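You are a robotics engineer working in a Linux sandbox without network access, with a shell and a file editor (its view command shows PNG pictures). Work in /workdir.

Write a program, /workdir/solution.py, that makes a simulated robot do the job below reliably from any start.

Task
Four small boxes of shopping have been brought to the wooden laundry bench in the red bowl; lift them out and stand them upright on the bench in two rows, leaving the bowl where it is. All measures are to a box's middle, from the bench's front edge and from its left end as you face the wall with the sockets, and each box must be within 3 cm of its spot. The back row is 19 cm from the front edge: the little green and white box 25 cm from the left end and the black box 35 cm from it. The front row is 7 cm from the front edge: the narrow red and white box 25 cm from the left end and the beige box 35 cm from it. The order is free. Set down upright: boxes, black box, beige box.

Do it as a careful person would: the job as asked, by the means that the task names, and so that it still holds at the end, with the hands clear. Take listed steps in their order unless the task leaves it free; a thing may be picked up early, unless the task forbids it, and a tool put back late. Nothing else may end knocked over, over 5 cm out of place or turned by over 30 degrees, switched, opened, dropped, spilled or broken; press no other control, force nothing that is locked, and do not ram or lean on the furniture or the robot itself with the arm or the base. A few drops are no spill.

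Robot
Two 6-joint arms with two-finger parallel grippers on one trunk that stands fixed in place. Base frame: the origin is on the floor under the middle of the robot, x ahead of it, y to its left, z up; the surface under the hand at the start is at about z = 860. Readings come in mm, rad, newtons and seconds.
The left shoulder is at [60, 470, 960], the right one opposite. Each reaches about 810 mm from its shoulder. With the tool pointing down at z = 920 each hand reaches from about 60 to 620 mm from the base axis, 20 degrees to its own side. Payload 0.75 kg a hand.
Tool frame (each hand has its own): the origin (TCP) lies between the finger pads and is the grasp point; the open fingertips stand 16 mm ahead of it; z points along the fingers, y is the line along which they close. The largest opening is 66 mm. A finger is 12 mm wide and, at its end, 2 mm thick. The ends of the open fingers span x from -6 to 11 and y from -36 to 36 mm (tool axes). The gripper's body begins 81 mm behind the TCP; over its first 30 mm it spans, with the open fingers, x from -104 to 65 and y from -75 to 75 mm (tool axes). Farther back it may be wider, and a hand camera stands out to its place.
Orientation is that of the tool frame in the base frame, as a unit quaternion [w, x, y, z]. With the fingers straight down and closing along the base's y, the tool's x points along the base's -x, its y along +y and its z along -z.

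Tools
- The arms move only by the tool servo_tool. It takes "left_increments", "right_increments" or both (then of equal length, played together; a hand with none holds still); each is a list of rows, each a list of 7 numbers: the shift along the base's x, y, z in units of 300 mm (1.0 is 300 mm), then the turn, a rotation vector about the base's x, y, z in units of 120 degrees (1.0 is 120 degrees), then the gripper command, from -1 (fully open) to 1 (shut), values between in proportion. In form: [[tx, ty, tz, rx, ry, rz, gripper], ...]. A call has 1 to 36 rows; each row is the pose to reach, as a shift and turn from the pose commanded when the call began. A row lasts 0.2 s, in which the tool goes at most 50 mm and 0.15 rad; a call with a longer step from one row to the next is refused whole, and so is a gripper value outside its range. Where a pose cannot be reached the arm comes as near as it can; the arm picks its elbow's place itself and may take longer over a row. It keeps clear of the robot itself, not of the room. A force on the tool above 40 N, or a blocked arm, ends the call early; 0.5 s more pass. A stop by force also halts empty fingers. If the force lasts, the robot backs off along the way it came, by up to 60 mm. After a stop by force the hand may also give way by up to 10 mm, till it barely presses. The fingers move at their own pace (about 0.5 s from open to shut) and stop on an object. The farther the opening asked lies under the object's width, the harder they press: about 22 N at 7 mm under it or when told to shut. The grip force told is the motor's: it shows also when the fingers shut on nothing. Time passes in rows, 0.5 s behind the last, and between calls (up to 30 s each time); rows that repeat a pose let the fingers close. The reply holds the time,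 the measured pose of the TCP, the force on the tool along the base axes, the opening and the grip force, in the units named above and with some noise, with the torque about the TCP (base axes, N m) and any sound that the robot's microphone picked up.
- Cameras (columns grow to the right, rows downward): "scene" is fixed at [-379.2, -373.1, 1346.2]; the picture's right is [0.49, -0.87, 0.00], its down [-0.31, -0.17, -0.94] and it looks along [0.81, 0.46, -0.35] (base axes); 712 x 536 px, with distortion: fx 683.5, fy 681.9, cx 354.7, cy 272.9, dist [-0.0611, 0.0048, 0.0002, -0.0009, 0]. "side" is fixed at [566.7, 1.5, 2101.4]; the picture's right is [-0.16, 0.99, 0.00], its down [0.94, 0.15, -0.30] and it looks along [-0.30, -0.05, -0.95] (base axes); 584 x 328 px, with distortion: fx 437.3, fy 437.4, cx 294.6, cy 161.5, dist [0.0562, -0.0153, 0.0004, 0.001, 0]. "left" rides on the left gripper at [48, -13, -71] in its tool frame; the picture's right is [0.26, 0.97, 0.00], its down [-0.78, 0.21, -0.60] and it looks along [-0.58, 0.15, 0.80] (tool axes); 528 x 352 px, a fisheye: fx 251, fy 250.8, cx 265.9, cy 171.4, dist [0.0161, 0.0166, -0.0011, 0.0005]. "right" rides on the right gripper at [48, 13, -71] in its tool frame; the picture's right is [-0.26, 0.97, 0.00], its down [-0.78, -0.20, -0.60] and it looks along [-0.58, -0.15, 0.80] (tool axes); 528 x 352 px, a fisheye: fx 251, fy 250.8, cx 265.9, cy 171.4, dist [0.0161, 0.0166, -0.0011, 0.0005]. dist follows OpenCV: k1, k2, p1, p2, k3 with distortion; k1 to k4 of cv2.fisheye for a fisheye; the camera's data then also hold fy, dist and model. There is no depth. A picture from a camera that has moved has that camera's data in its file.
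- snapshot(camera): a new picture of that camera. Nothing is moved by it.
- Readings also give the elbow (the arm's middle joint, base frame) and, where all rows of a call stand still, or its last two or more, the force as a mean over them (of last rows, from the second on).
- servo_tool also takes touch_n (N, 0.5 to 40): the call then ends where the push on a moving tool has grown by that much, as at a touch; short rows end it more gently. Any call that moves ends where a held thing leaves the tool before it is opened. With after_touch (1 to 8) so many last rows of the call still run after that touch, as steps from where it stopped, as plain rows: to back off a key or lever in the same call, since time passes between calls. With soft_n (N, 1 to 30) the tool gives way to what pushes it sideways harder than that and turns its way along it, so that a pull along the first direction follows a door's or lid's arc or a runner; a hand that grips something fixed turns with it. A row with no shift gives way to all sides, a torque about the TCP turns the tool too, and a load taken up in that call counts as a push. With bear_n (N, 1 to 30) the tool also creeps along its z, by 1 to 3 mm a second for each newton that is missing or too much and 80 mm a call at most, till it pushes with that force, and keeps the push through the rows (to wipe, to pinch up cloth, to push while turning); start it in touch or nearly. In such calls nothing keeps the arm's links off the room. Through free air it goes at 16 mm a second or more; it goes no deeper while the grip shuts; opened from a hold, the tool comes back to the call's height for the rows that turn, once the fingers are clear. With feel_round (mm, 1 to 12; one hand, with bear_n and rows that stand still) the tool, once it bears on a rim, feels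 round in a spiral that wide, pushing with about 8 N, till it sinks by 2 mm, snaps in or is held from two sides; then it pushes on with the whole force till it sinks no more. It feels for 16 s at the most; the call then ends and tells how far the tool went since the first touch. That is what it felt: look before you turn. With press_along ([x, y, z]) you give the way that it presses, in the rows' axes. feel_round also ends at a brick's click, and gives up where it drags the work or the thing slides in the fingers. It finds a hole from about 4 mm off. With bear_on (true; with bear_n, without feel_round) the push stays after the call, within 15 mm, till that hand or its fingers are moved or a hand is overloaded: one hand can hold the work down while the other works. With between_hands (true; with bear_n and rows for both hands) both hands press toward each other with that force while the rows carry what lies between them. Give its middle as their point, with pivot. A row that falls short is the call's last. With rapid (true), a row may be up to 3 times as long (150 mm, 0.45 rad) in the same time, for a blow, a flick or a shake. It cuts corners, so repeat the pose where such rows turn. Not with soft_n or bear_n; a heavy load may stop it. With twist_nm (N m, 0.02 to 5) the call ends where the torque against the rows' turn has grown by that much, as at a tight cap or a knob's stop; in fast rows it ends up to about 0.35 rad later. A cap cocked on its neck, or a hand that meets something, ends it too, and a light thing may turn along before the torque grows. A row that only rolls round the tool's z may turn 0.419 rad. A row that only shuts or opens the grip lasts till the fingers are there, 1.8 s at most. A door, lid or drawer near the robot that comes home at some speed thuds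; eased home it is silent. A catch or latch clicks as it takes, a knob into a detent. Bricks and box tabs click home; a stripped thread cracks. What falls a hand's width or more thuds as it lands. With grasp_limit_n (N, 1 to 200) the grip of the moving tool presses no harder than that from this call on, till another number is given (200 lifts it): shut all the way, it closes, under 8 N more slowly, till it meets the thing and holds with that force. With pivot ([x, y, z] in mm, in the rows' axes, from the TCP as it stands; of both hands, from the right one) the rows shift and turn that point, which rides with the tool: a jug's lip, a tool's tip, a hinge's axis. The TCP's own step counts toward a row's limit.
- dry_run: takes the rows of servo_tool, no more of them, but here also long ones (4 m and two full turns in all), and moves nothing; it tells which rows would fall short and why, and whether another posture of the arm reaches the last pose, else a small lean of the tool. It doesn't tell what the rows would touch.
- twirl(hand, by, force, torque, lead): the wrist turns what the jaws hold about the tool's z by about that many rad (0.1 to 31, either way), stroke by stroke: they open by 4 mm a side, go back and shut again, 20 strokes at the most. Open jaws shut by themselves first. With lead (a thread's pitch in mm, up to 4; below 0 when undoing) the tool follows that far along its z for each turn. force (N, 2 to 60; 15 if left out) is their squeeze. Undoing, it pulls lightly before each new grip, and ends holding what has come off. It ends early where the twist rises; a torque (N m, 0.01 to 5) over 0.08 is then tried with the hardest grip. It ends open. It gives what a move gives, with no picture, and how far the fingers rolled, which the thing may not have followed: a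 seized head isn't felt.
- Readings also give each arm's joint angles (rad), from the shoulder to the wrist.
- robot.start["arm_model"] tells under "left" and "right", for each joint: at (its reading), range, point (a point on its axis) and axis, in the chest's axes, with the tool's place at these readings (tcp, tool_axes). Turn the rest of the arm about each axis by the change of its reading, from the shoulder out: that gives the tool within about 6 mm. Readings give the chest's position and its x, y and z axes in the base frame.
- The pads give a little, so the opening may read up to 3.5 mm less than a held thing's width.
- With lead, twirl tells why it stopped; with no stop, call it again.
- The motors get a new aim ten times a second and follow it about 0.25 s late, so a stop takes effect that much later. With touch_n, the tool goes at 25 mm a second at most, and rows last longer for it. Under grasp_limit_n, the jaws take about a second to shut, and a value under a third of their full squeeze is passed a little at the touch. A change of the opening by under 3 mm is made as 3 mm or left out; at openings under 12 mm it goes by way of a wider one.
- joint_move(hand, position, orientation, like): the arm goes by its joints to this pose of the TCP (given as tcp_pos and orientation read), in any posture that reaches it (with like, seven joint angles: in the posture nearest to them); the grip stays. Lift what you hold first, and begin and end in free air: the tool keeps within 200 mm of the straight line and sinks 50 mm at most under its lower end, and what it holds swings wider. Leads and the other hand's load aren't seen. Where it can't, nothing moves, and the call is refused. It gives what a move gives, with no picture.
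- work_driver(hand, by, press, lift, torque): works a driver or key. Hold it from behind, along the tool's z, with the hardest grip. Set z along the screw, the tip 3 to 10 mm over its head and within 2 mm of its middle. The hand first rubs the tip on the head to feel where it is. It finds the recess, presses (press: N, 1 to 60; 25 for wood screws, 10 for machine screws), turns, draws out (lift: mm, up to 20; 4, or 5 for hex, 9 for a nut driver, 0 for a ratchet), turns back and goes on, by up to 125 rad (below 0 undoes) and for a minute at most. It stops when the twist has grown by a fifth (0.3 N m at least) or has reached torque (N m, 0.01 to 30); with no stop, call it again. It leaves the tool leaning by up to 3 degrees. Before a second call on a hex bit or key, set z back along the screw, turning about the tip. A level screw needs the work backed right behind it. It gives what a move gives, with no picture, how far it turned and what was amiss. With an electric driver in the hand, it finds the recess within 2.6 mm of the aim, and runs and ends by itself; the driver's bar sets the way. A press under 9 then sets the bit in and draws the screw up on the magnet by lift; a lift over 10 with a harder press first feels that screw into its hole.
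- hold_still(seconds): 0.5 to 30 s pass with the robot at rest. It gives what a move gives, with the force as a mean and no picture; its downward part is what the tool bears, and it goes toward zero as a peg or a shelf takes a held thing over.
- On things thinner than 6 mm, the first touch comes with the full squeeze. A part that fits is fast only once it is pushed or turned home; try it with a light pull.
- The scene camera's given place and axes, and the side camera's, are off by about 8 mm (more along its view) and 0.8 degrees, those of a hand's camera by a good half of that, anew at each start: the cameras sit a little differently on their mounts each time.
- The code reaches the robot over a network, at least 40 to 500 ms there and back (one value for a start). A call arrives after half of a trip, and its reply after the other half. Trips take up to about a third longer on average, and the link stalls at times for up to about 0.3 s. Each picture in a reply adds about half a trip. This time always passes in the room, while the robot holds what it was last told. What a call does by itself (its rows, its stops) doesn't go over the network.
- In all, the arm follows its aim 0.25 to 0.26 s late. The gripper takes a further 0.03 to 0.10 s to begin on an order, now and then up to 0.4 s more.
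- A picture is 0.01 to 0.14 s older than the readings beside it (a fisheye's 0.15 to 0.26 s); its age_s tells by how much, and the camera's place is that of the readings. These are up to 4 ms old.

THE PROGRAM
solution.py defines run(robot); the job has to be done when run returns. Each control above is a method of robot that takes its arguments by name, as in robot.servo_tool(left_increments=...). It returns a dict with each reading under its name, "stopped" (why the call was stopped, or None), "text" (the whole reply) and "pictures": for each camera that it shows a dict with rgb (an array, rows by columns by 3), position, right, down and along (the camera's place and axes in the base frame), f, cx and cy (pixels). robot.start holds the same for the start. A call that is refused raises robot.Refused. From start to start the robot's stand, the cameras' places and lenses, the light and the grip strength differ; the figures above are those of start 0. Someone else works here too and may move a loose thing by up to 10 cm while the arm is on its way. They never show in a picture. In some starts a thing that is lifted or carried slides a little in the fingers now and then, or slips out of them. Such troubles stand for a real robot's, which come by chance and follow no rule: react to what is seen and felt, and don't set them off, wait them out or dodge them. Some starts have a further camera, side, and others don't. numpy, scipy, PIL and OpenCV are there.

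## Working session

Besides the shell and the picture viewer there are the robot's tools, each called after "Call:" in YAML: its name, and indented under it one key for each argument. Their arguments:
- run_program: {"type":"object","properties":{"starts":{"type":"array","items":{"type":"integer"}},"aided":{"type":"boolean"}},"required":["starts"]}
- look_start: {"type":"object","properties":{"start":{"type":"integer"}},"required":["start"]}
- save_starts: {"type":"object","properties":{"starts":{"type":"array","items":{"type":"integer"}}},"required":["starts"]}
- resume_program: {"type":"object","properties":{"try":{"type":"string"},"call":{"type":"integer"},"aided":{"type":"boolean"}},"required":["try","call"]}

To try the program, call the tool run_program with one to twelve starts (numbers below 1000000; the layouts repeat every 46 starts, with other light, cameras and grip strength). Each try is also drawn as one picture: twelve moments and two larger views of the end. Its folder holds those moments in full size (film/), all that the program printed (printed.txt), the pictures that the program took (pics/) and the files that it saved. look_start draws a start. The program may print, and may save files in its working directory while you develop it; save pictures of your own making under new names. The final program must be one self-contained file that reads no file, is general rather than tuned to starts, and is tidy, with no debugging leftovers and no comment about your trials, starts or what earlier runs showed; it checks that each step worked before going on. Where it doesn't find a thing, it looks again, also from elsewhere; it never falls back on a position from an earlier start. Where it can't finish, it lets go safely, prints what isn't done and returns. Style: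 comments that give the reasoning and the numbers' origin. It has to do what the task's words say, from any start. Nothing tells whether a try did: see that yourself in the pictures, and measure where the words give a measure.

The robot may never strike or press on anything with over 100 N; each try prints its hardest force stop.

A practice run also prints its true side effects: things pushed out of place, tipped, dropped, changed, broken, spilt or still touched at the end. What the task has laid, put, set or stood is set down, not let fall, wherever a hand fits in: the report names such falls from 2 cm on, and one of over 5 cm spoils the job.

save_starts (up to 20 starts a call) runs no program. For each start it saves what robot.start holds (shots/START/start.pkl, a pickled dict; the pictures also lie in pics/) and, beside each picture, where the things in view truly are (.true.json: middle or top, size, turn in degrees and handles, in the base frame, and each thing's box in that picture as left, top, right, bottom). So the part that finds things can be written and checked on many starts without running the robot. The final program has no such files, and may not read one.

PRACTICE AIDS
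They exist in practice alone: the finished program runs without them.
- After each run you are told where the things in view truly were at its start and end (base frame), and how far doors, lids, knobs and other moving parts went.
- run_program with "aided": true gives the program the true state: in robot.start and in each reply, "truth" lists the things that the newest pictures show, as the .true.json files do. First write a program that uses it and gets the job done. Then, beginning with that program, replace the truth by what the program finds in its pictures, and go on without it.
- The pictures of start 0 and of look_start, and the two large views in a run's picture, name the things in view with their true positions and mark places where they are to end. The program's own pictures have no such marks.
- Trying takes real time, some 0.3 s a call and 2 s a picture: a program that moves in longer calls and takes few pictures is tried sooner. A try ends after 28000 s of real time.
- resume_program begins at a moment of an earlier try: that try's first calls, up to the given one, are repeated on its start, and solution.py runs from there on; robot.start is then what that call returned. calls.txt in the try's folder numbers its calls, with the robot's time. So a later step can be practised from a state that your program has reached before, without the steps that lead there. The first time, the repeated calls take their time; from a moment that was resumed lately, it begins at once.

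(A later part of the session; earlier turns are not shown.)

Call:
run_program:
  starts: [52,53,54,55,56,57]
  aided: true

```text
start 52: the program ran to its end; ended at 899 s after 390 calls; force stops 0; side effects: none; picture: runs/026_start52/film.png
truly, at the start (base frame, mm): laces box middle [315.0, -160.0, 924.0], turned -90.0 degrees; laundry bench top [441.0, -570.0, 860.0], turned -90.0 degrees; floss box middle [405.0, -160.0, 899.0], turned -90.0 degrees; black dye box middle [405.0, -250.0, 914.0], turned -90.0 degrees; plasters box middle [315.0, -250.0, 914.0], turned -90.0 degrees; washing up bowl middle [360.0, -250.0, 935.0], turned 0.0 degrees; comb middle [520.0, -30.0, 862.0], turned -90.0 degrees; folded glasses middle [570.0, 190.0, 881.0], turned -90.0 degrees; wristwatch middle [620.0, 20.0, 865.0], turned -90.0 degrees; laundry bench left top drawer middle [399.0, 25.0, 659.0], slid to 0.0 (shut 0.0, open 390.0)
truly, at the end (base frame, mm): laces box middle [274.0, 85.0, 920.0], turned -180.0 degrees; laundry bench top [441.0, -570.0, 860.0], turned -90.0 degrees; floss box middle [391.0, 75.0, 895.0], turned 90.0 degrees; black dye box middle [394.0, -20.0, 910.0], turned 90.0 degrees; plasters box middle [273.0, -22.0, 910.0], turned -90.0 degrees; washing up bowl middle [360.0, -251.0, 935.0], turned 0.0 degrees; rechargeable battery middle [565.0, -440.0, 885.0], turned -90.0 degrees; rechargeable battery middle [580.0, -480.0, 885.0], turned -90.0 degrees; comb middle [520.0, -30.0, 862.0], turned -90.0 degrees; folded glasses middle [570.0, 190.0, 881.0], turned -90.0 degrees; handkerchief middle [554.0, -615.0, 861.0], its own corners [[469.0, -526.0, 862.0], [465.0, -689.0, 862.0], [629.0, -699.0, 861.0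], [634.0, -534.0, 862.0]], 100% lying open; toothbrush middle [620.0, -243.0, 869.0], turned 180.0 degrees; wristwatch middle [620.0, 20.0, 865.0], turned -90.0 degrees; electric toothbrush head middle [675.0, -675.0, 1065.0], turned to -0.0 degrees (shut 0.0, open 360.0)
truly, parts that move: laundry bench left top drawer slides from 0 (shut) to 390 (open) mm: 0 at the start, 0 to 0 on the way, 0 at the end; bathroom door handle turns from 0 (shut) to 40 (open) degrees: -0 at the start, -0 to -0 on the way, -0 at the end; door latch bolt slides from 0 (shut) to 9 (open) mm: -0 at the start, -0 to -0 on the way, -0 at the end; bathroom door turns from 0 (shut) to 100 (open) degrees: 92 at the start, 92 to 92 on the way, 92 at the end; ultraviolet steriliser start button slides from 0 (shut) to 3 (open) mm: -0 at the start, -0 to -0 on the way, -0 at the end; battery charger contact lid turns from 0 (shut) to 160 (open) degrees: -0 at the start, -0 to -0 on the way, -0 at the end; ultraviolet steriliser lid turns from 0 (shut) to 100 (open) degrees: -0 at the start, -0 to -0 on the way, -0 at the end; ultrasonic cleaner start button slides from 0 (shut) to 3 (open) mm: -0 at the start, -0 to -0 on the way, -0 at the end
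move black Transfer right from [ 409. -252.  914.] up [0. 0. 1.] to [392. -26. 910.] up [0. 0. 1.] merit 9 t 47.3
move red Transfer right from [ 319. -164.  924.] up [0. 0. 1.] to [276.  75. 920.] up [0. 0. 1.] merit 10 t 98.4
move green Transfer right from [ 409. -163.  899.] up [0. 0. 1.] to [281. -54. 895.] up [0. 0. 1.] merit 9 t 150.6
move green Transfer left from [283. -55. 895.] up [ 0. -0.  1.] to [396.  75. 895.] up [0. 0. 1.] merit 9 t 27.4
move beige Transfer right from [ 320. -252.  914.] up [0. 0. 1.] to [277. -23. 910.] up [0. 0. 1.] merit 13 t 232.4
Trying again: test drop at [ 316. -257. 1108.].
move black Transfer left from [396. -25. 910.] up [0. 0. 1.] to [341. 218. 910.] up [0. 0. 1.] merit 21 t 290.2
move red Transfer left from [273.  78. 920.] up [-0.  0.  1.] to [251. 278. 920.] up [0. 0. 1.] merit 22 t 396.9
move beige Transfer right from [ 314. -318.  899.] up [0. 1. 0.] to [281.   9. 895.] up [0. 1. 0.] merit 16 t 350.3
move beige Transfer left from [281.  10. 895.] up [0. 1. 0.] to [276. -21. 910.] up [0. 0. 1.] merit 12 t 539.9
move black Transfer left from [340. 221. 910.] up [0. 0. 1.] to [396. -20. 910.] up [0. 0. 1.] merit 8 t 599.0
Trying again: test drop at [ 353.  139. 1042.].
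move black Tipping left from [258.  81. 885.] up [-1.  0. -0.] to [243. 139. 895.] up [-0.  1. -0.] merit 22 t 670.4
move black Tipping left from [260.  68. 885.] up [-1.  0. -0.] to [244. 126. 895.] up [-0.  1. -0.] merit 22 t 717.8
move black Transfer left from [252.  93. 895.] up [0. 1. 0.] to [396. -19. 910.] up [0. 0. 1.] merit 8 t 765.0
move red Transfer left from [251. 278. 920.] up [0. 0. 1.] to [275.  80. 920.] up [0. 0. 1.] merit 22 t 823.5
All four boxes stand on their spots.

start 53: the program ran to its end; ended at 525 s after 149 calls; force stops 0; side effects: black dye box was dropped, not set down; black dye box was let fall 6 cm into its place; picture: runs/026_start53/film.png
truly, at the start (base frame, mm): laces box middle [315.0, -60.0, 924.0], turned -90.0 degrees; laundry bench top [441.0, -470.0, 860.0], turned -90.0 degrees; floss box middle [405.0, -60.0, 899.0], turned -90.0 degrees; black dye box middle [405.0, -150.0, 914.0], turned -90.0 degrees; plasters box middle [315.0, -150.0, 914.0], turned -90.0 degrees; washing up bowl middle [360.0, -150.0, 935.0], turned 0.0 degrees; comb middle [520.0, 70.0, 862.0], turned -90.0 degrees; folded glasses middle [570.0, 290.0, 881.0], turned -90.0 degrees; toothbrush middle [620.0, -142.0, 869.0], turned -180.0 degrees; rechargeable battery middle [580.0, -300.0, 885.0], turned -90.0 degrees; rechargeable battery middle [565.0, -340.0, 885.0], turned -90.0 degrees; wristwatch middle [620.0, 120.0, 865.0], turned -90.0 degrees; rechargeable battery middle [580.0, -380.0, 885.0], turned -90.0 degrees; ultraviolet steriliser start button middle [707.0, -140.0, 900.0], slid to -0.0 (shut 0.0, open 3.0); laundry bench left top drawer middle [399.0, 125.0, 659.0], slid to 0.0 (shut 0.0, open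 390.0); ultrasonic cleaner start button middle [712.0, 200.0, 915.0], slid to -0.0 (shut 0.0, open 3.0)
truly, at the end (base frame, mm): laces box middle [270.0, 181.0, 920.0], turned 180.0 degrees; floss box middle [392.0, 180.0, 895.0], turned -90.0 degrees; black dye box middle [386.0, -164.0, 914.0], turned -92.0 degrees; plasters box middle [315.0, -150.0, 914.0], turned -90.0 degrees; washing up bowl middle [360.0, -150.0, 935.0], turned 0.0 degrees; rechargeable battery middle [580.0, -300.0, 885.0], turned -90.0 degrees; rechargeable battery middle [565.0, -340.0, 885.0], turned -90.0 degrees; rechargeable battery middle [580.0, -380.0, 885.0], turned -90.0 degrees; toothbrush middle [620.0, -142.0, 869.0], turned -180.0 degrees; bathroom door handle middle [240.0, 759.0, 1009.0], turned to -0.0 degrees (shut 0.0, open 40.0); folded glasses middle [570.0, 290.0, 881.0], turned -90.0 degrees; ultraviolet steriliser start button middle [707.0, -140.0, 900.0], slid to -0.0 (shut 0.0, open 3.0); comb middle [520.0, 70.0, 862.0], turned -90.0 degrees; handkerchief middle [554.0, -515.0, 861.0], its own corners [[469.0, -426.0, 862.0], [465.0, -589.0, 862.0], [629.0, -599.0, 861.0], [634.0, -434.0, 862.0]], 100% lying open; sponge middle [642.0, 371.0, 876.0]; battery charger contact lid middle [755.0, -320.0, 930.0], turned to -0.0 degrees (shut 0.0, open 160.0)
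truly, parts that move: ultraviolet steriliser start button slides from 0 (shut) to 3 (open) mm: -0 at the start, -0 to -0 on the way, -0 at the end; laundry bench left top drawer slides from 0 (shut) to 390 (open) mm: 0 at the start, 0 to 0 on the way, 0 at the end; ultrasonic cleaner start button slides from 0 (shut) to 3 (open) mm: -0 at the start, -0 to -0 on the way, -0 at the end; bathroom door handle turns from 0 (shut) to 40 (open) degrees: -0 at the start, -0 to -0 on the way, -0 at the end; bathroom door turns from 0 (shut) to 100 (open) degrees: 92 at the start, 92 to 92 on the way, 92 at the end; battery charger contact lid turns from 0 (shut) to 160 (open) degrees: -0 at the start, -0 to -0 on the way, -0 at the end; ultraviolet steriliser lid turns from 0 (shut) to 100 (open) degrees: -0 at the start, -0 to -0 on the way, -0 at the end
move black Transfer right from [ 415. -157.  914.] up [0. 0. 1.] to [266.  93. 910.] up [0. 0. 1.] merit 13 t 48.1
Trying again: test drop at [ 405. -154. 1054.].
move red Transfer right from [325. -68. 924.] up [0. 0. 1.] to [253. 108. 920.] up [0. 0. 1.] merit 20 t 113.6
move red Transfer left from [255. 109. 920.] up [ 0. -0.  1.] to [279. 177. 920.] up [0. 0. 1.] merit 21 t 28.7
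move green Transfer right from [411. -64. 899.] up [0. 0. 1.] to [251.  93. 895.] up [0. 0. 1.] merit -5 t 224.5
move green Transfer left from [250.  92. 895.] up [-0. -0.  1.] to [397. 178. 895.] up [0. 0. 1.] merit 15 t 301.4
Not done (what is left was not found, or has no safe grip). Not on its spot: the black box, the beige box.

start 54: the program ran to its end; ended at 1184 s after 441 calls; force stops 0; side effects: black dye box tipped; black dye box is still touched; black dye box was dropped, not set down; black dye box was let fall 9 cm into its place; picture: runs/026_start54/film.png
truly, at the start (base frame, mm): laces box middle [315.0, -110.0, 924.0], turned -90.0 degrees; laundry bench top [441.0, -520.0, 860.0], turned -90.0 degrees; floss box middle [405.0, -110.0, 899.0], turned -90.0 degrees; black dye box middle [405.0, -200.0, 914.0], turned -90.0 degrees; plasters box middle [315.0, -200.0, 914.0], turned -90.0 degrees; washing up bowl middle [360.0, -200.0, 935.0], turned 0.0 degrees; mouth guard middle [530.0, -170.0, 865.0], turned -90.0 degrees; comb middle [520.0, 20.0, 862.0], turned -90.0 degrees; rechargeable battery middle [580.0, -350.0, 885.0], turned -90.0 degrees; toothbrush middle [620.0, -192.0, 869.0], turned -180.0 degrees; rechargeable battery middle [565.0, -390.0, 885.0], turned -90.0 degrees; folded glasses middle [570.0, 240.0, 881.0], turned -90.0 degrees; rechargeable battery middle [580.0, -430.0, 885.0], turned -90.0 degrees; wristwatch middle [620.0, 70.0, 865.0], turned -90.0 degrees; ultraviolet steriliser start button middle [707.0, -190.0, 900.0], slid to -0.0 (shut 0.0, open 3.0); laundry bench left top drawer middle [399.0, 75.0, 659.0], slid to 0.0 (shut 0.0, open 390.0)
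truly, at the end (base frame, mm): laces box middle [271.0, 126.0, 920.0], turned -90.0 degrees; laundry bench top [441.0, -520.0, 860.0], turned -90.0 degrees; floss box middle [388.0, 129.0, 895.0], turned 90.0 degrees; black dye box middle [123.0, 245.0, 883.0], turned -91.0 degrees; plasters box middle [272.0, 25.0, 910.0], turned 90.0 degrees; washing up bowl middle [360.0, -200.0, 935.0], turned 0.0 degrees; folded glasses middle [570.0, 240.0, 881.0], turned -90.0 degrees; rechargeable battery middle [565.0, -390.0, 885.0], turned -90.0 degrees; rechargeable battery middle [580.0, -430.0, 885.0], turned -90.0 degrees; rechargeable battery middle [580.0, -350.0, 885.0], turned -90.0 degrees; handkerchief middle [554.0, -565.0, 861.0], its own corners [[469.0, -476.0, 862.0], [465.0, -639.0, 862.0], [629.0, -649.0, 861.0], [634.0, -484.0, 862.0]], 100% lying open; sponge middle [642.0, 321.0, 876.0]; comb middle [520.0, 20.0, 862.0], turned -90.0 degrees; mouth guard middle [530.0, -170.0, 865.0], turned -90.0 degrees; electric toothbrush head middle [676.0, -625.0, 1065.0], turned to -0.0 degrees (shut 0.0, open 360.0); wristwatch middle [620.0, 70.0, 865.0], turned -90.0 degrees
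truly, parts that move: ultraviolet steriliser start button slides from 0 (shut) to 3 (open) mm: -0 at the start, -0 to -0 on the way, -0 at the end; laundry bench left top drawer slides from 0 (shut) to 390 (open) mm: 0 at the start, 0 to 0 on the way, 0 at the end; bathroom door handle turns from 0 (shut) to 40 (open) degrees: -0 at the start, -0 to -0 on the way, -0 at the end; door latch bolt slides from 0 (shut) to 9 (open) mm: -0 at the start, -0 to -0 on the way, -0 at the end; bathroom door turns from 0 (shut) to 100 (open) degrees: 92 at the start, 92 to 92 on the way, 92 at the end; ultrasonic cleaner start button slides from 0 (shut) to 3 (open) mm: -0 at the start, -0 to -0 on the way, -0 at the end; electric toothbrush head turns from 0 (shut) to 360 (open) degrees: -0 at the start, -0 to -0 on the way, -0 at the end; ultrasonic cleaner lid turns from 0 (shut) to 100 (open) degrees: -0 at the start, -0 to -0 on the way, -0 at the end
move black Transfer right from [ 404. -198.  914.] up [0. 0. 1.] to [249.  60. 910.] up [0. 0. 1.] merit 14 t 47.9
Trying again: test drop at [ 295.  -19. 1128.].
move black Tipping left from [379.  20. 885.] up [-1.  0.  0.] to [387.  94. 910.] up [-0.  0. -1.] merit 4 t 27.2
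move black Transfer left from [387.  60. 910.] up [ 0.  0. -1.] to [276. 298. 895.] up [0. 1. 0.] merit 15 t 179.4
move black Transfer left from [277. 297. 895.] up [0. 1. 0.] to [390.  27. 910.] up [0. 0. 1.] merit 14 t 249.3
move red Transfer right from [ 313. -112.  924.] up [0. 0. 1.] to [271. 127. 920.] up [0. 0. 1.] merit 12 t 131.0
move green Transfer right from [ 403. -112.  899.] up [0. 0. 1.] to [275.  -3. 895.] up [0. 0. 1.] merit 8 t 371.3
move green Transfer left from [276.  -2. 895.] up [0. 0. 1.] to [391. 126. 895.] up [0. 0. 1.] merit 9 t 325.4
move beige Transfer right from [ 312. -202.  914.] up [0. 0. 1.] to [270.  28. 910.] up [0. 0. 1.] merit 12 t 442.4
Trying again: test drop at [ 292. -103. 1129.].
move black Transfer left from [395.  26. 910.] up [0. 0. 1.] to [277. 238. 910.] up [0. 0. 1.] merit 22 t 492.2
move beige Transfer right from [ 298. -217.  899.] up [0. 1. 0.] to [335.  27. 895.] up [0. 1. 0.] merit 10 t 555.7
move beige Transfer left from [337.  25. 895.] up [ 0. -1. -0.] to [427. 327. 910.] up [0. 0. 1.] merit -7 t 688.6
move beige Transfer left from [427. 327. 910.] up [0. 0. 1.] to [270.  28. 910.] up [0. 0. 1.] merit 14 t 755.8
move black Transfer left from [275. 238. 910.] up [0. 0. 1.] to [391.  26. 910.] up [0. 0. 1.] merit 22 t 811.9
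Trying again: a box slipped out of the left hand.
Not done (what is left was not found, or has no safe grip). Not on its spot: the black box.

start 55: the program ran to its end; ended at 641 s after 268 calls; force stops 0; side effects: none; picture: runs/026_start55/film.png
truly, at the start (base frame, mm): laces box middle [315.0, -160.0, 924.0], turned -90.0 degrees; laundry bench top [441.0, -570.0, 860.0], turned -90.0 degrees; floss box middle [405.0, -160.0, 899.0], turned -90.0 degrees; black dye box middle [405.0, -250.0, 914.0], turned -90.0 degrees; plasters box middle [315.0, -250.0, 914.0], turned -90.0 degrees; washing up bowl middle [360.0, -250.0, 935.0], turned 0.0 degrees; rechargeable battery middle [565.0, -440.0, 885.0], turned -90.0 degrees; rechargeable battery middle [580.0, -400.0, 885.0], turned -90.0 degrees; rechargeable battery middle [580.0, -480.0, 885.0], turned -90.0 degrees; toothbrush middle [620.0, -242.0, 869.0], turned -180.0 degrees; comb middle [520.0, -30.0, 862.0], turned -90.0 degrees; handkerchief middle [554.0, -615.0, 861.0], its own corners [[469.0, -526.0, 862.0], [465.0, -689.0, 862.0], [629.0, -699.0, 861.0], [634.0, -534.0, 862.0]], 100% lying open; battery charger contact lid middle [755.0, -420.0, 930.0], turned to -0.0 degrees (shut 0.0, open 160.0); ultraviolet steriliser start button middle [707.0, -240.0, 900.0], slid to -0.0 (shut 0.0, open 3.0); folded glasses middle [570.0, 190.0, 881.0], turned -90.0 degrees; battery charger middle [752.0, -420.0, 896.0], turned -90.0 degrees
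truly, at the end (base frame, mm): laces box middle [272.0, 77.0, 920.0], turned 179.0 degrees; laundry bench top [441.0, -570.0, 860.0], turned -90.0 degrees; floss box middle [392.0, 81.0, 895.0], turned 92.0 degrees; black dye box middle [397.0, -12.0, 910.0], turned -111.0 degrees; plasters box middle [270.0, -20.0, 910.0], turned 90.0 degrees; washing up bowl middle [360.0, -250.0, 935.0], turned 0.0 degrees; rechargeable battery middle [565.0, -440.0, 885.0], turned -90.0 degrees; rechargeable battery middle [580.0, -400.0, 885.0], turned -90.0 degrees; rechargeable battery middle [580.0, -480.0, 885.0], turned -90.0 degrees; comb middle [520.0, -30.0, 862.0], turned -90.0 degrees; handkerchief middle [554.0, -615.0, 861.0], its own corners [[469.0, -526.0, 862.0], [465.0, -689.0, 862.0], [629.0, -699.0, 861.0], [634.0, -534.0, 862.0]], 100% lying open; folded glasses middle [570.0, 190.0, 881.0], turned -90.0 degrees; toothbrush middle [620.0, -242.0, 869.0], turned -180.0 degrees; wristwatch middle [620.0, 20.0, 865.0], turned -90.0 degrees; electric toothbrush head middle [676.0, -675.0, 1065.0], turned to -0.0 degrees (shut 0.0, open 360.0)
truly, parts that move: battery charger contact lid turns from 0 (shut) to 160 (open) degrees: -0 at the start, -0 to -0 on the way, -0 at the end; ultraviolet steriliser start button slides from 0 (shut) to 3 (open) mm: -0 at the start, -0 to -0 on the way, -0 at the end; laundry bench left top drawer slides from 0 (shut) to 390 (open) mm: 0 at the start, 0 to 0 on the way, 0 at the end; electric toothbrush head turns from 0 (shut) to 360 (open) degrees: -0 at the start, -0 to -0 on the way, -0 at the end; bathroom door handle turns from 0 (shut) to 40 (open) degrees: -0 at the start, -0 to -0 on the way, -0 at the end; bathroom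 door turns from 0 (shut) to 100 (open) degrees: 92 at the start, 92 to 92 on the way, 92 at the end; door latch bolt slides from 0 (shut) to 9 (open) mm: -0 at the start, -0 to -0 on the way, -0 at the end; ultraviolet steriliser lid turns from 0 (shut) to 100 (open) degrees: -0 at the start, -0 to -0 on the way, -0 at the end
move black Transfer right from [ 403. -248.  914.] up [0. 0. 1.] to [388. -23. 910.] up [0. 0. 1.] merit 9 t 48.9
Trying again: test drop at [ 400. -246. 1055.].
move black Transfer right from [ 395. -256.  914.] up [0. 0. 1.] to [386. -25. 910.] up [0. 0. 1.] merit 8 t 93.0
move red Transfer right from [ 311. -161.  924.] up [0. 0. 1.] to [270.  76. 920.] up [0. 0. 1.] merit 9 t 148.2
move green Transfer right from [ 401. -162.  899.] up [0. 0. 1.] to [258. -53. 895.] up [0. 0. 1.] merit 8 t 202.9
move green Transfer left from [261. -51. 895.] up [-0.  0.  1.] to [388.  76. 895.] up [0. 0. 1.] merit 10 t 27.9
move beige Transfer right from [ 312. -251.  914.] up [0. 0. 1.] to [270. -22. 910.] up [0. 0. 1.] merit 13 t 368.8
Trying again: test drop at [ 297. -176. 1101.].
move beige Tipping right from [ 310. -308.  879.] up [-1.  0. -0.] to [ 343. -251.  914.] up [-0.  0.  1.] merit 4 t 438.3
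move beige Tipping right from [ 299. -304.  879.] up [-1.  0. -0.] to [ 327. -245.  914.] up [-0.  0.  1.] merit 8 t 510.1
move beige Transfer right from [ 319. -264.  914.] up [0. 0. 1.] to [269. -22. 910.] up [0. 0. 1.] merit 11 t 568.8
All four boxes stand on their spots.

start 56: the program ran to its end; ended at 995 s after 394 calls; force stops 0; side effects: plasters box was dropped, not set down; plasters box was let fall 20 cm into its place; picture: runs/026_start56/film.png
truly, at the start (base frame, mm): laces box middle [315.0, -60.0, 924.0], turned -90.0 degrees; floss box middle [405.0, -60.0, 899.0], turned -90.0 degrees; black dye box middle [405.0, -150.0, 914.0], turned -90.0 degrees; plasters box middle [315.0, -150.0, 914.0], turned -90.0 degrees; washing up bowl middle [360.0, -150.0, 935.0], turned 0.0 degrees; mouth guard middle [529.0, -120.0, 865.0], turned -90.0 degrees; comb middle [520.0, 70.0, 862.0], turned -90.0 degrees; folded glasses middle [570.0, 290.0, 881.0], turned -90.0 degrees; toothbrush middle [620.0, -143.0, 869.0], turned 180.0 degrees; wristwatch middle [620.0, 120.0, 865.0], turned -90.0 degrees
truly, at the end (base frame, mm): laces box middle [273.0, 172.0, 920.0], turned 0.0 degrees; laundry bench top [441.0, -470.0, 860.0], turned -90.0 degrees; floss box middle [392.0, 179.0, 895.0], turned 90.0 degrees; black dye box middle [393.0, 77.0, 910.0], turned -90.0 degrees; plasters box middle [272.0, 77.0, 910.0], turned -90.0 degrees; washing up bowl middle [360.0, -150.0, 935.0], turned 0.0 degrees; comb middle [520.0, 70.0, 862.0], turned -90.0 degrees; rechargeable battery middle [565.0, -340.0, 885.0], turned -90.0 degrees; rechargeable battery middle [580.0, -380.0, 885.0], turned -90.0 degrees; handkerchief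 middle [554.0, -515.0, 861.0], its own corners [[469.0, -426.0, 862.0], [465.0, -589.0, 862.0], [629.0, -599.0, 861.0], [634.0, -434.0, 862.0]], 100% lying open; folded glasses middle [570.0, 290.0, 881.0], turned -90.0 degrees; wristwatch middle [620.0, 120.0, 865.0], turned -90.0 degrees; electric toothbrush head middle [675.0, -575.0, 1065.0], turned to -0.0 degrees (shut 0.0, open 360.0); mouth guard middle [529.0, -120.0, 865.0], turned -90.0 degrees; ultrasonic cleaner start button middle [712.0, 200.0, 915.0], slid to -0.0 (shut 0.0, open 3.0); electric toothbrush middle [685.0, -575.0, 965.0], turned -90.0 degrees
truly, parts that move: bathroom door handle turns from 0 (shut) to 40 (open) degrees: -0 at the start, -0 to -0 on the way, -0 at the end; bathroom door turns from 0 (shut) to 100 (open) degrees: 92 at the start, 92 to 92 on the way, 92 at the end; ultraviolet steriliser start button slides from 0 (shut) to 3 (open) mm: -0 at the start, -0 to -0 on the way, -0 at the end; battery charger contact lid turns from 0 (shut) to 160 (open) degrees: -0 at the start, -0 to -0 on the way, -0 at the end; ultraviolet steriliser lid turns from 0 (shut) to 100 (open) degrees: -0 at the start, -0 to -0 on the way, -0 at the end; ultrasonic cleaner start button slides from 0 (shut) to 3 (open) mm: -0 at the start, -0 to -0 on the way, -0 at the end; ultrasonic cleaner lid turns from 0 (shut) to 100 (open) degrees: -0 at the start, -0 to -0 on the way, -0 at the end; laundry bench left top drawer slides from 0 (shut) to 390 (open) mm: 0 at the start, 0 to 0 on the way, 0 at the end
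move black Transfer right from [ 405. -149.  914.] up [0. 0. 1.] to [252. 125. 910.] up [0. 0. 1.] merit 12 t 48.8
Trying again: test drop at [ 404. -148. 1072.].
move black Transfer right from [ 398. -154.  914.] up [0. 0. 1.] to [252.  63. 910.] up [0. 0. 1.] merit 6 t 108.5
move black Transfer left from [251.  62. 910.] up [0. 0. 1.] to [395.  76. 910.] up [0. 0. 1.] merit 22 t 29.9
move red Transfer right from [319. -61. 924.] up [0. 0. 1.] to [251. 122. 920.] up [0. 0. 1.] merit 20 t 193.2
move red Transfer left from [248. 123. 920.] up [0. 0. 1.] to [276. 177. 920.] up [0. 0. 1.] merit 22 t 276.6
move green Transfer right from [408. -62. 899.] up [0. 0. 1.] to [251.  62. 895.] up [0. 0. 1.] merit 7 t 335.2
move green Transfer left from [251.  62. 895.] up [-0.  0.  1.] to [397. 176. 895.] up [0. 0. 1.] merit 14 t 385.7
move beige Transfer right from [ 318. -152.  914.] up [0. 0. 1.] to [252.  92. 910.] up [0. 0. 1.] merit 11 t 449.9
Trying again: test drop at [ 248.   96. 1121.].
move red Transfer left from [278. 184. 920.] up [ 0.  0. -1.] to [284. 318. 885.] up [ 0. -1.  0.] merit 9 t 566.7
move red Transfer left from [286. 318. 885.] up [0. 1. 0.] to [314. 288. 920.] up [0. 0. 1.] merit 14 t 649.0
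move green Transfer left from [400. 177. 895.] up [-0.  0.  1.] to [405. 377. 895.] up [0. 0. 1.] merit 19 t 721.2
move beige Transfer left from [263. 123. 910.] up [0. 0. 1.] to [434. 287. 910.] up [0. 0. 1.] merit 21 t 773.1
move red Transfer left from [314. 288. 920.] up [0. 0. 1.] to [278. 178. 920.] up [0. 0. 1.] merit 20 t 836.2
move green Transfer left from [407. 378. 895.] up [-0. -0.  1.] to [398. 177. 895.] up [0. 0. 1.] merit 19 t 879.6
move beige Transfer left from [434. 286. 910.] up [0. 0. 1.] to [277.  78. 910.] up [0. 0. 1.] merit 14 t 929.5
All four boxes stand on their spots.

start 57: the program ran to its end; ended at 581 s after 224 calls; force stops 0; side effects: none; picture: runs/026_start57/film.png
truly, at the start (base frame, mm): laces box middle [315.0, -110.0, 924.0], turned -90.0 degrees; laundry bench top [441.0, -520.0, 860.0], turned -90.0 degrees; floss box middle [405.0, -110.0, 899.0], turned -90.0 degrees; black dye box middle [405.0, -200.0, 914.0], turned -90.0 degrees; plasters box middle [315.0, -200.0, 914.0], turned -90.0 degrees; washing up bowl middle [360.0, -200.0, 935.0], turned 0.0 degrees; comb middle [520.0, 20.0, 862.0], turned -90.0 degrees; folded glasses middle [570.0, 240.0, 881.0], turned -90.0 degrees; wristwatch middle [620.0, 70.0, 865.0], turned -90.0 degrees; laundry bench left top drawer middle [399.0, 75.0, 659.0], slid to 0.0 (shut 0.0, open 390.0)
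truly, at the end (base frame, mm): laces box middle [270.0, 127.0, 920.0], turned -91.0 degrees; laundry bench top [441.0, -520.0, 860.0], turned -90.0 degrees; floss box middle [391.0, 129.0, 895.0], turned 90.0 degrees; black dye box middle [391.0, 29.0, 910.0], turned -90.0 degrees; plasters box middle [272.0, 30.0, 910.0], turned -91.0 degrees; washing up bowl middle [360.0, -200.0, 935.0], turned 0.0 degrees; rechargeable battery middle [565.0, -390.0, 885.0], turned -90.0 degrees; rechargeable battery middle [580.0, -430.0, 885.0], turned -90.0 degrees; comb middle [520.0, 20.0, 862.0], turned -90.0 degrees; rechargeable battery middle [580.0, -350.0, 885.0], turned -90.0 degrees; handkerchief middle [554.0, -565.0, 861.0], its own corners [[469.0, -476.0, 862.0], [465.0, -639.0, 862.0], [629.0, -649.0, 861.0], [634.0, -484.0, 862.0]], 100% lying open; folded glasses middle [570.0, 240.0, 881.0], turned -90.0 degrees; wristwatch middle [620.0, 70.0, 865.0], turned -90.0 degrees; electric toothbrush head middle [676.0, -625.0, 1065.0], turned to -0.0 degrees (shut 0.0, open 360.0)
truly, parts that move: laundry bench left top drawer slides from 0 (shut) to 390 (open) mm: 0 at the start, 0 to 0 on the way, 0 at the end; bathroom door handle turns from 0 (shut) to 40 (open) degrees: -0 at the start, -0 to -0 on the way, -0 at the end; bathroom door turns from 0 (shut) to 100 (open) degrees: 92 at the start, 92 to 92 on the way, 92 at the end; ultraviolet steriliser start button slides from 0 (shut) to 3 (open) mm: -0 at the start, -0 to -0 on the way, -0 at the end; battery charger contact lid turns from 0 (shut) to 160 (open) degrees: -0 at the start, -0 to -0 on the way, -0 at the end; ultraviolet steriliser lid turns from 0 (shut) to 100 (open) degrees: -0 at the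 start, -0 to -0 on the way, -0 at the end; ultrasonic cleaner start button slides from 0 (shut) to 3 (open) mm: -0 at the start, -0 to -0 on the way, -0 at the end; electric toothbrush head turns from 0 (shut) to 360 (open) degrees: -0 at the start, -0 to -0 on the way, -0 at the end
move black Transfer right from [ 408. -197.  914.] up [0. 0. 1.] to [250.  55. 910.] up [0. 0. 1.] merit 14 t 40.8
Trying again: test drop at [ 407. -204. 1045.].
move black Transfer right from [ 398. -202.  914.] up [0. 0. 1.] to [249.  12. 910.] up [0. 0. 1.] merit 8 t 103.7
Trying again: the black box is not where it was.
move black Transfer right from [ 397. -203.  914.] up [0. 0. 1.] to [279.  27. 910.] up [0. 0. 1.] merit 8 t 160.8
Trying again: the black box is not where it was.
move black Transfer right from [ 397. -203.  914.] up [0. 0. 1.] to [264.  12. 910.] up [0. 0. 1.] merit 8 t 217.3
move black Transfer left from [263.  13. 910.] up [-0.  0.  1.] to [394.  27. 910.] up [0. 0. 1.] merit 22 t 24.4
move red Transfer right from [ 316. -110.  924.] up [0. 0. 1.] to [270. 128. 920.] up [0. 0. 1.] merit 12 t 306.4
move green Transfer right from [ 406. -110.  899.] up [0. 0. 1.] to [245.  -2. 895.] up [0. 0. 1.] merit 11 t 400.1
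move green Transfer left from [245.  -0. 895.] up [-0.  0.  1.] to [390. 128. 895.] up [0. 0. 1.] merit 10 t 357.0
move beige Transfer right from [ 316. -200.  914.] up [0. 0. 1.] to [270.  29. 910.] up [0. 0. 1.] merit 12 t 468.6
All four boxes stand on their spots.
```

```bash
cd /workdir; ls; wc -l src/*; cat dev/build.sh
```

```text
dev
pics
runs
shots
solution.py
src
src_old2
src_old3
src_old4
src_old5
src_old6
start0
view
  132 src/a_head.py
  185 src/b_picture.py
  200 src/c_world.py
  135 src/d_arm.py
  314 src/e_plan.py
  282 src/f_belief.py
  119 src/g_motion.py
  303 src/h_job.py
 1670 total
#!/bin/bash
cd /workdir
if [ "$1" = final ]; then cat src/*.py > solution.py; else cat src/*.py ${1:+dev/$1.py} dev/logger.py > solution.py; fi
python3 -c "import solution" && wc -l solution.py; rm -rf __pycache__
```

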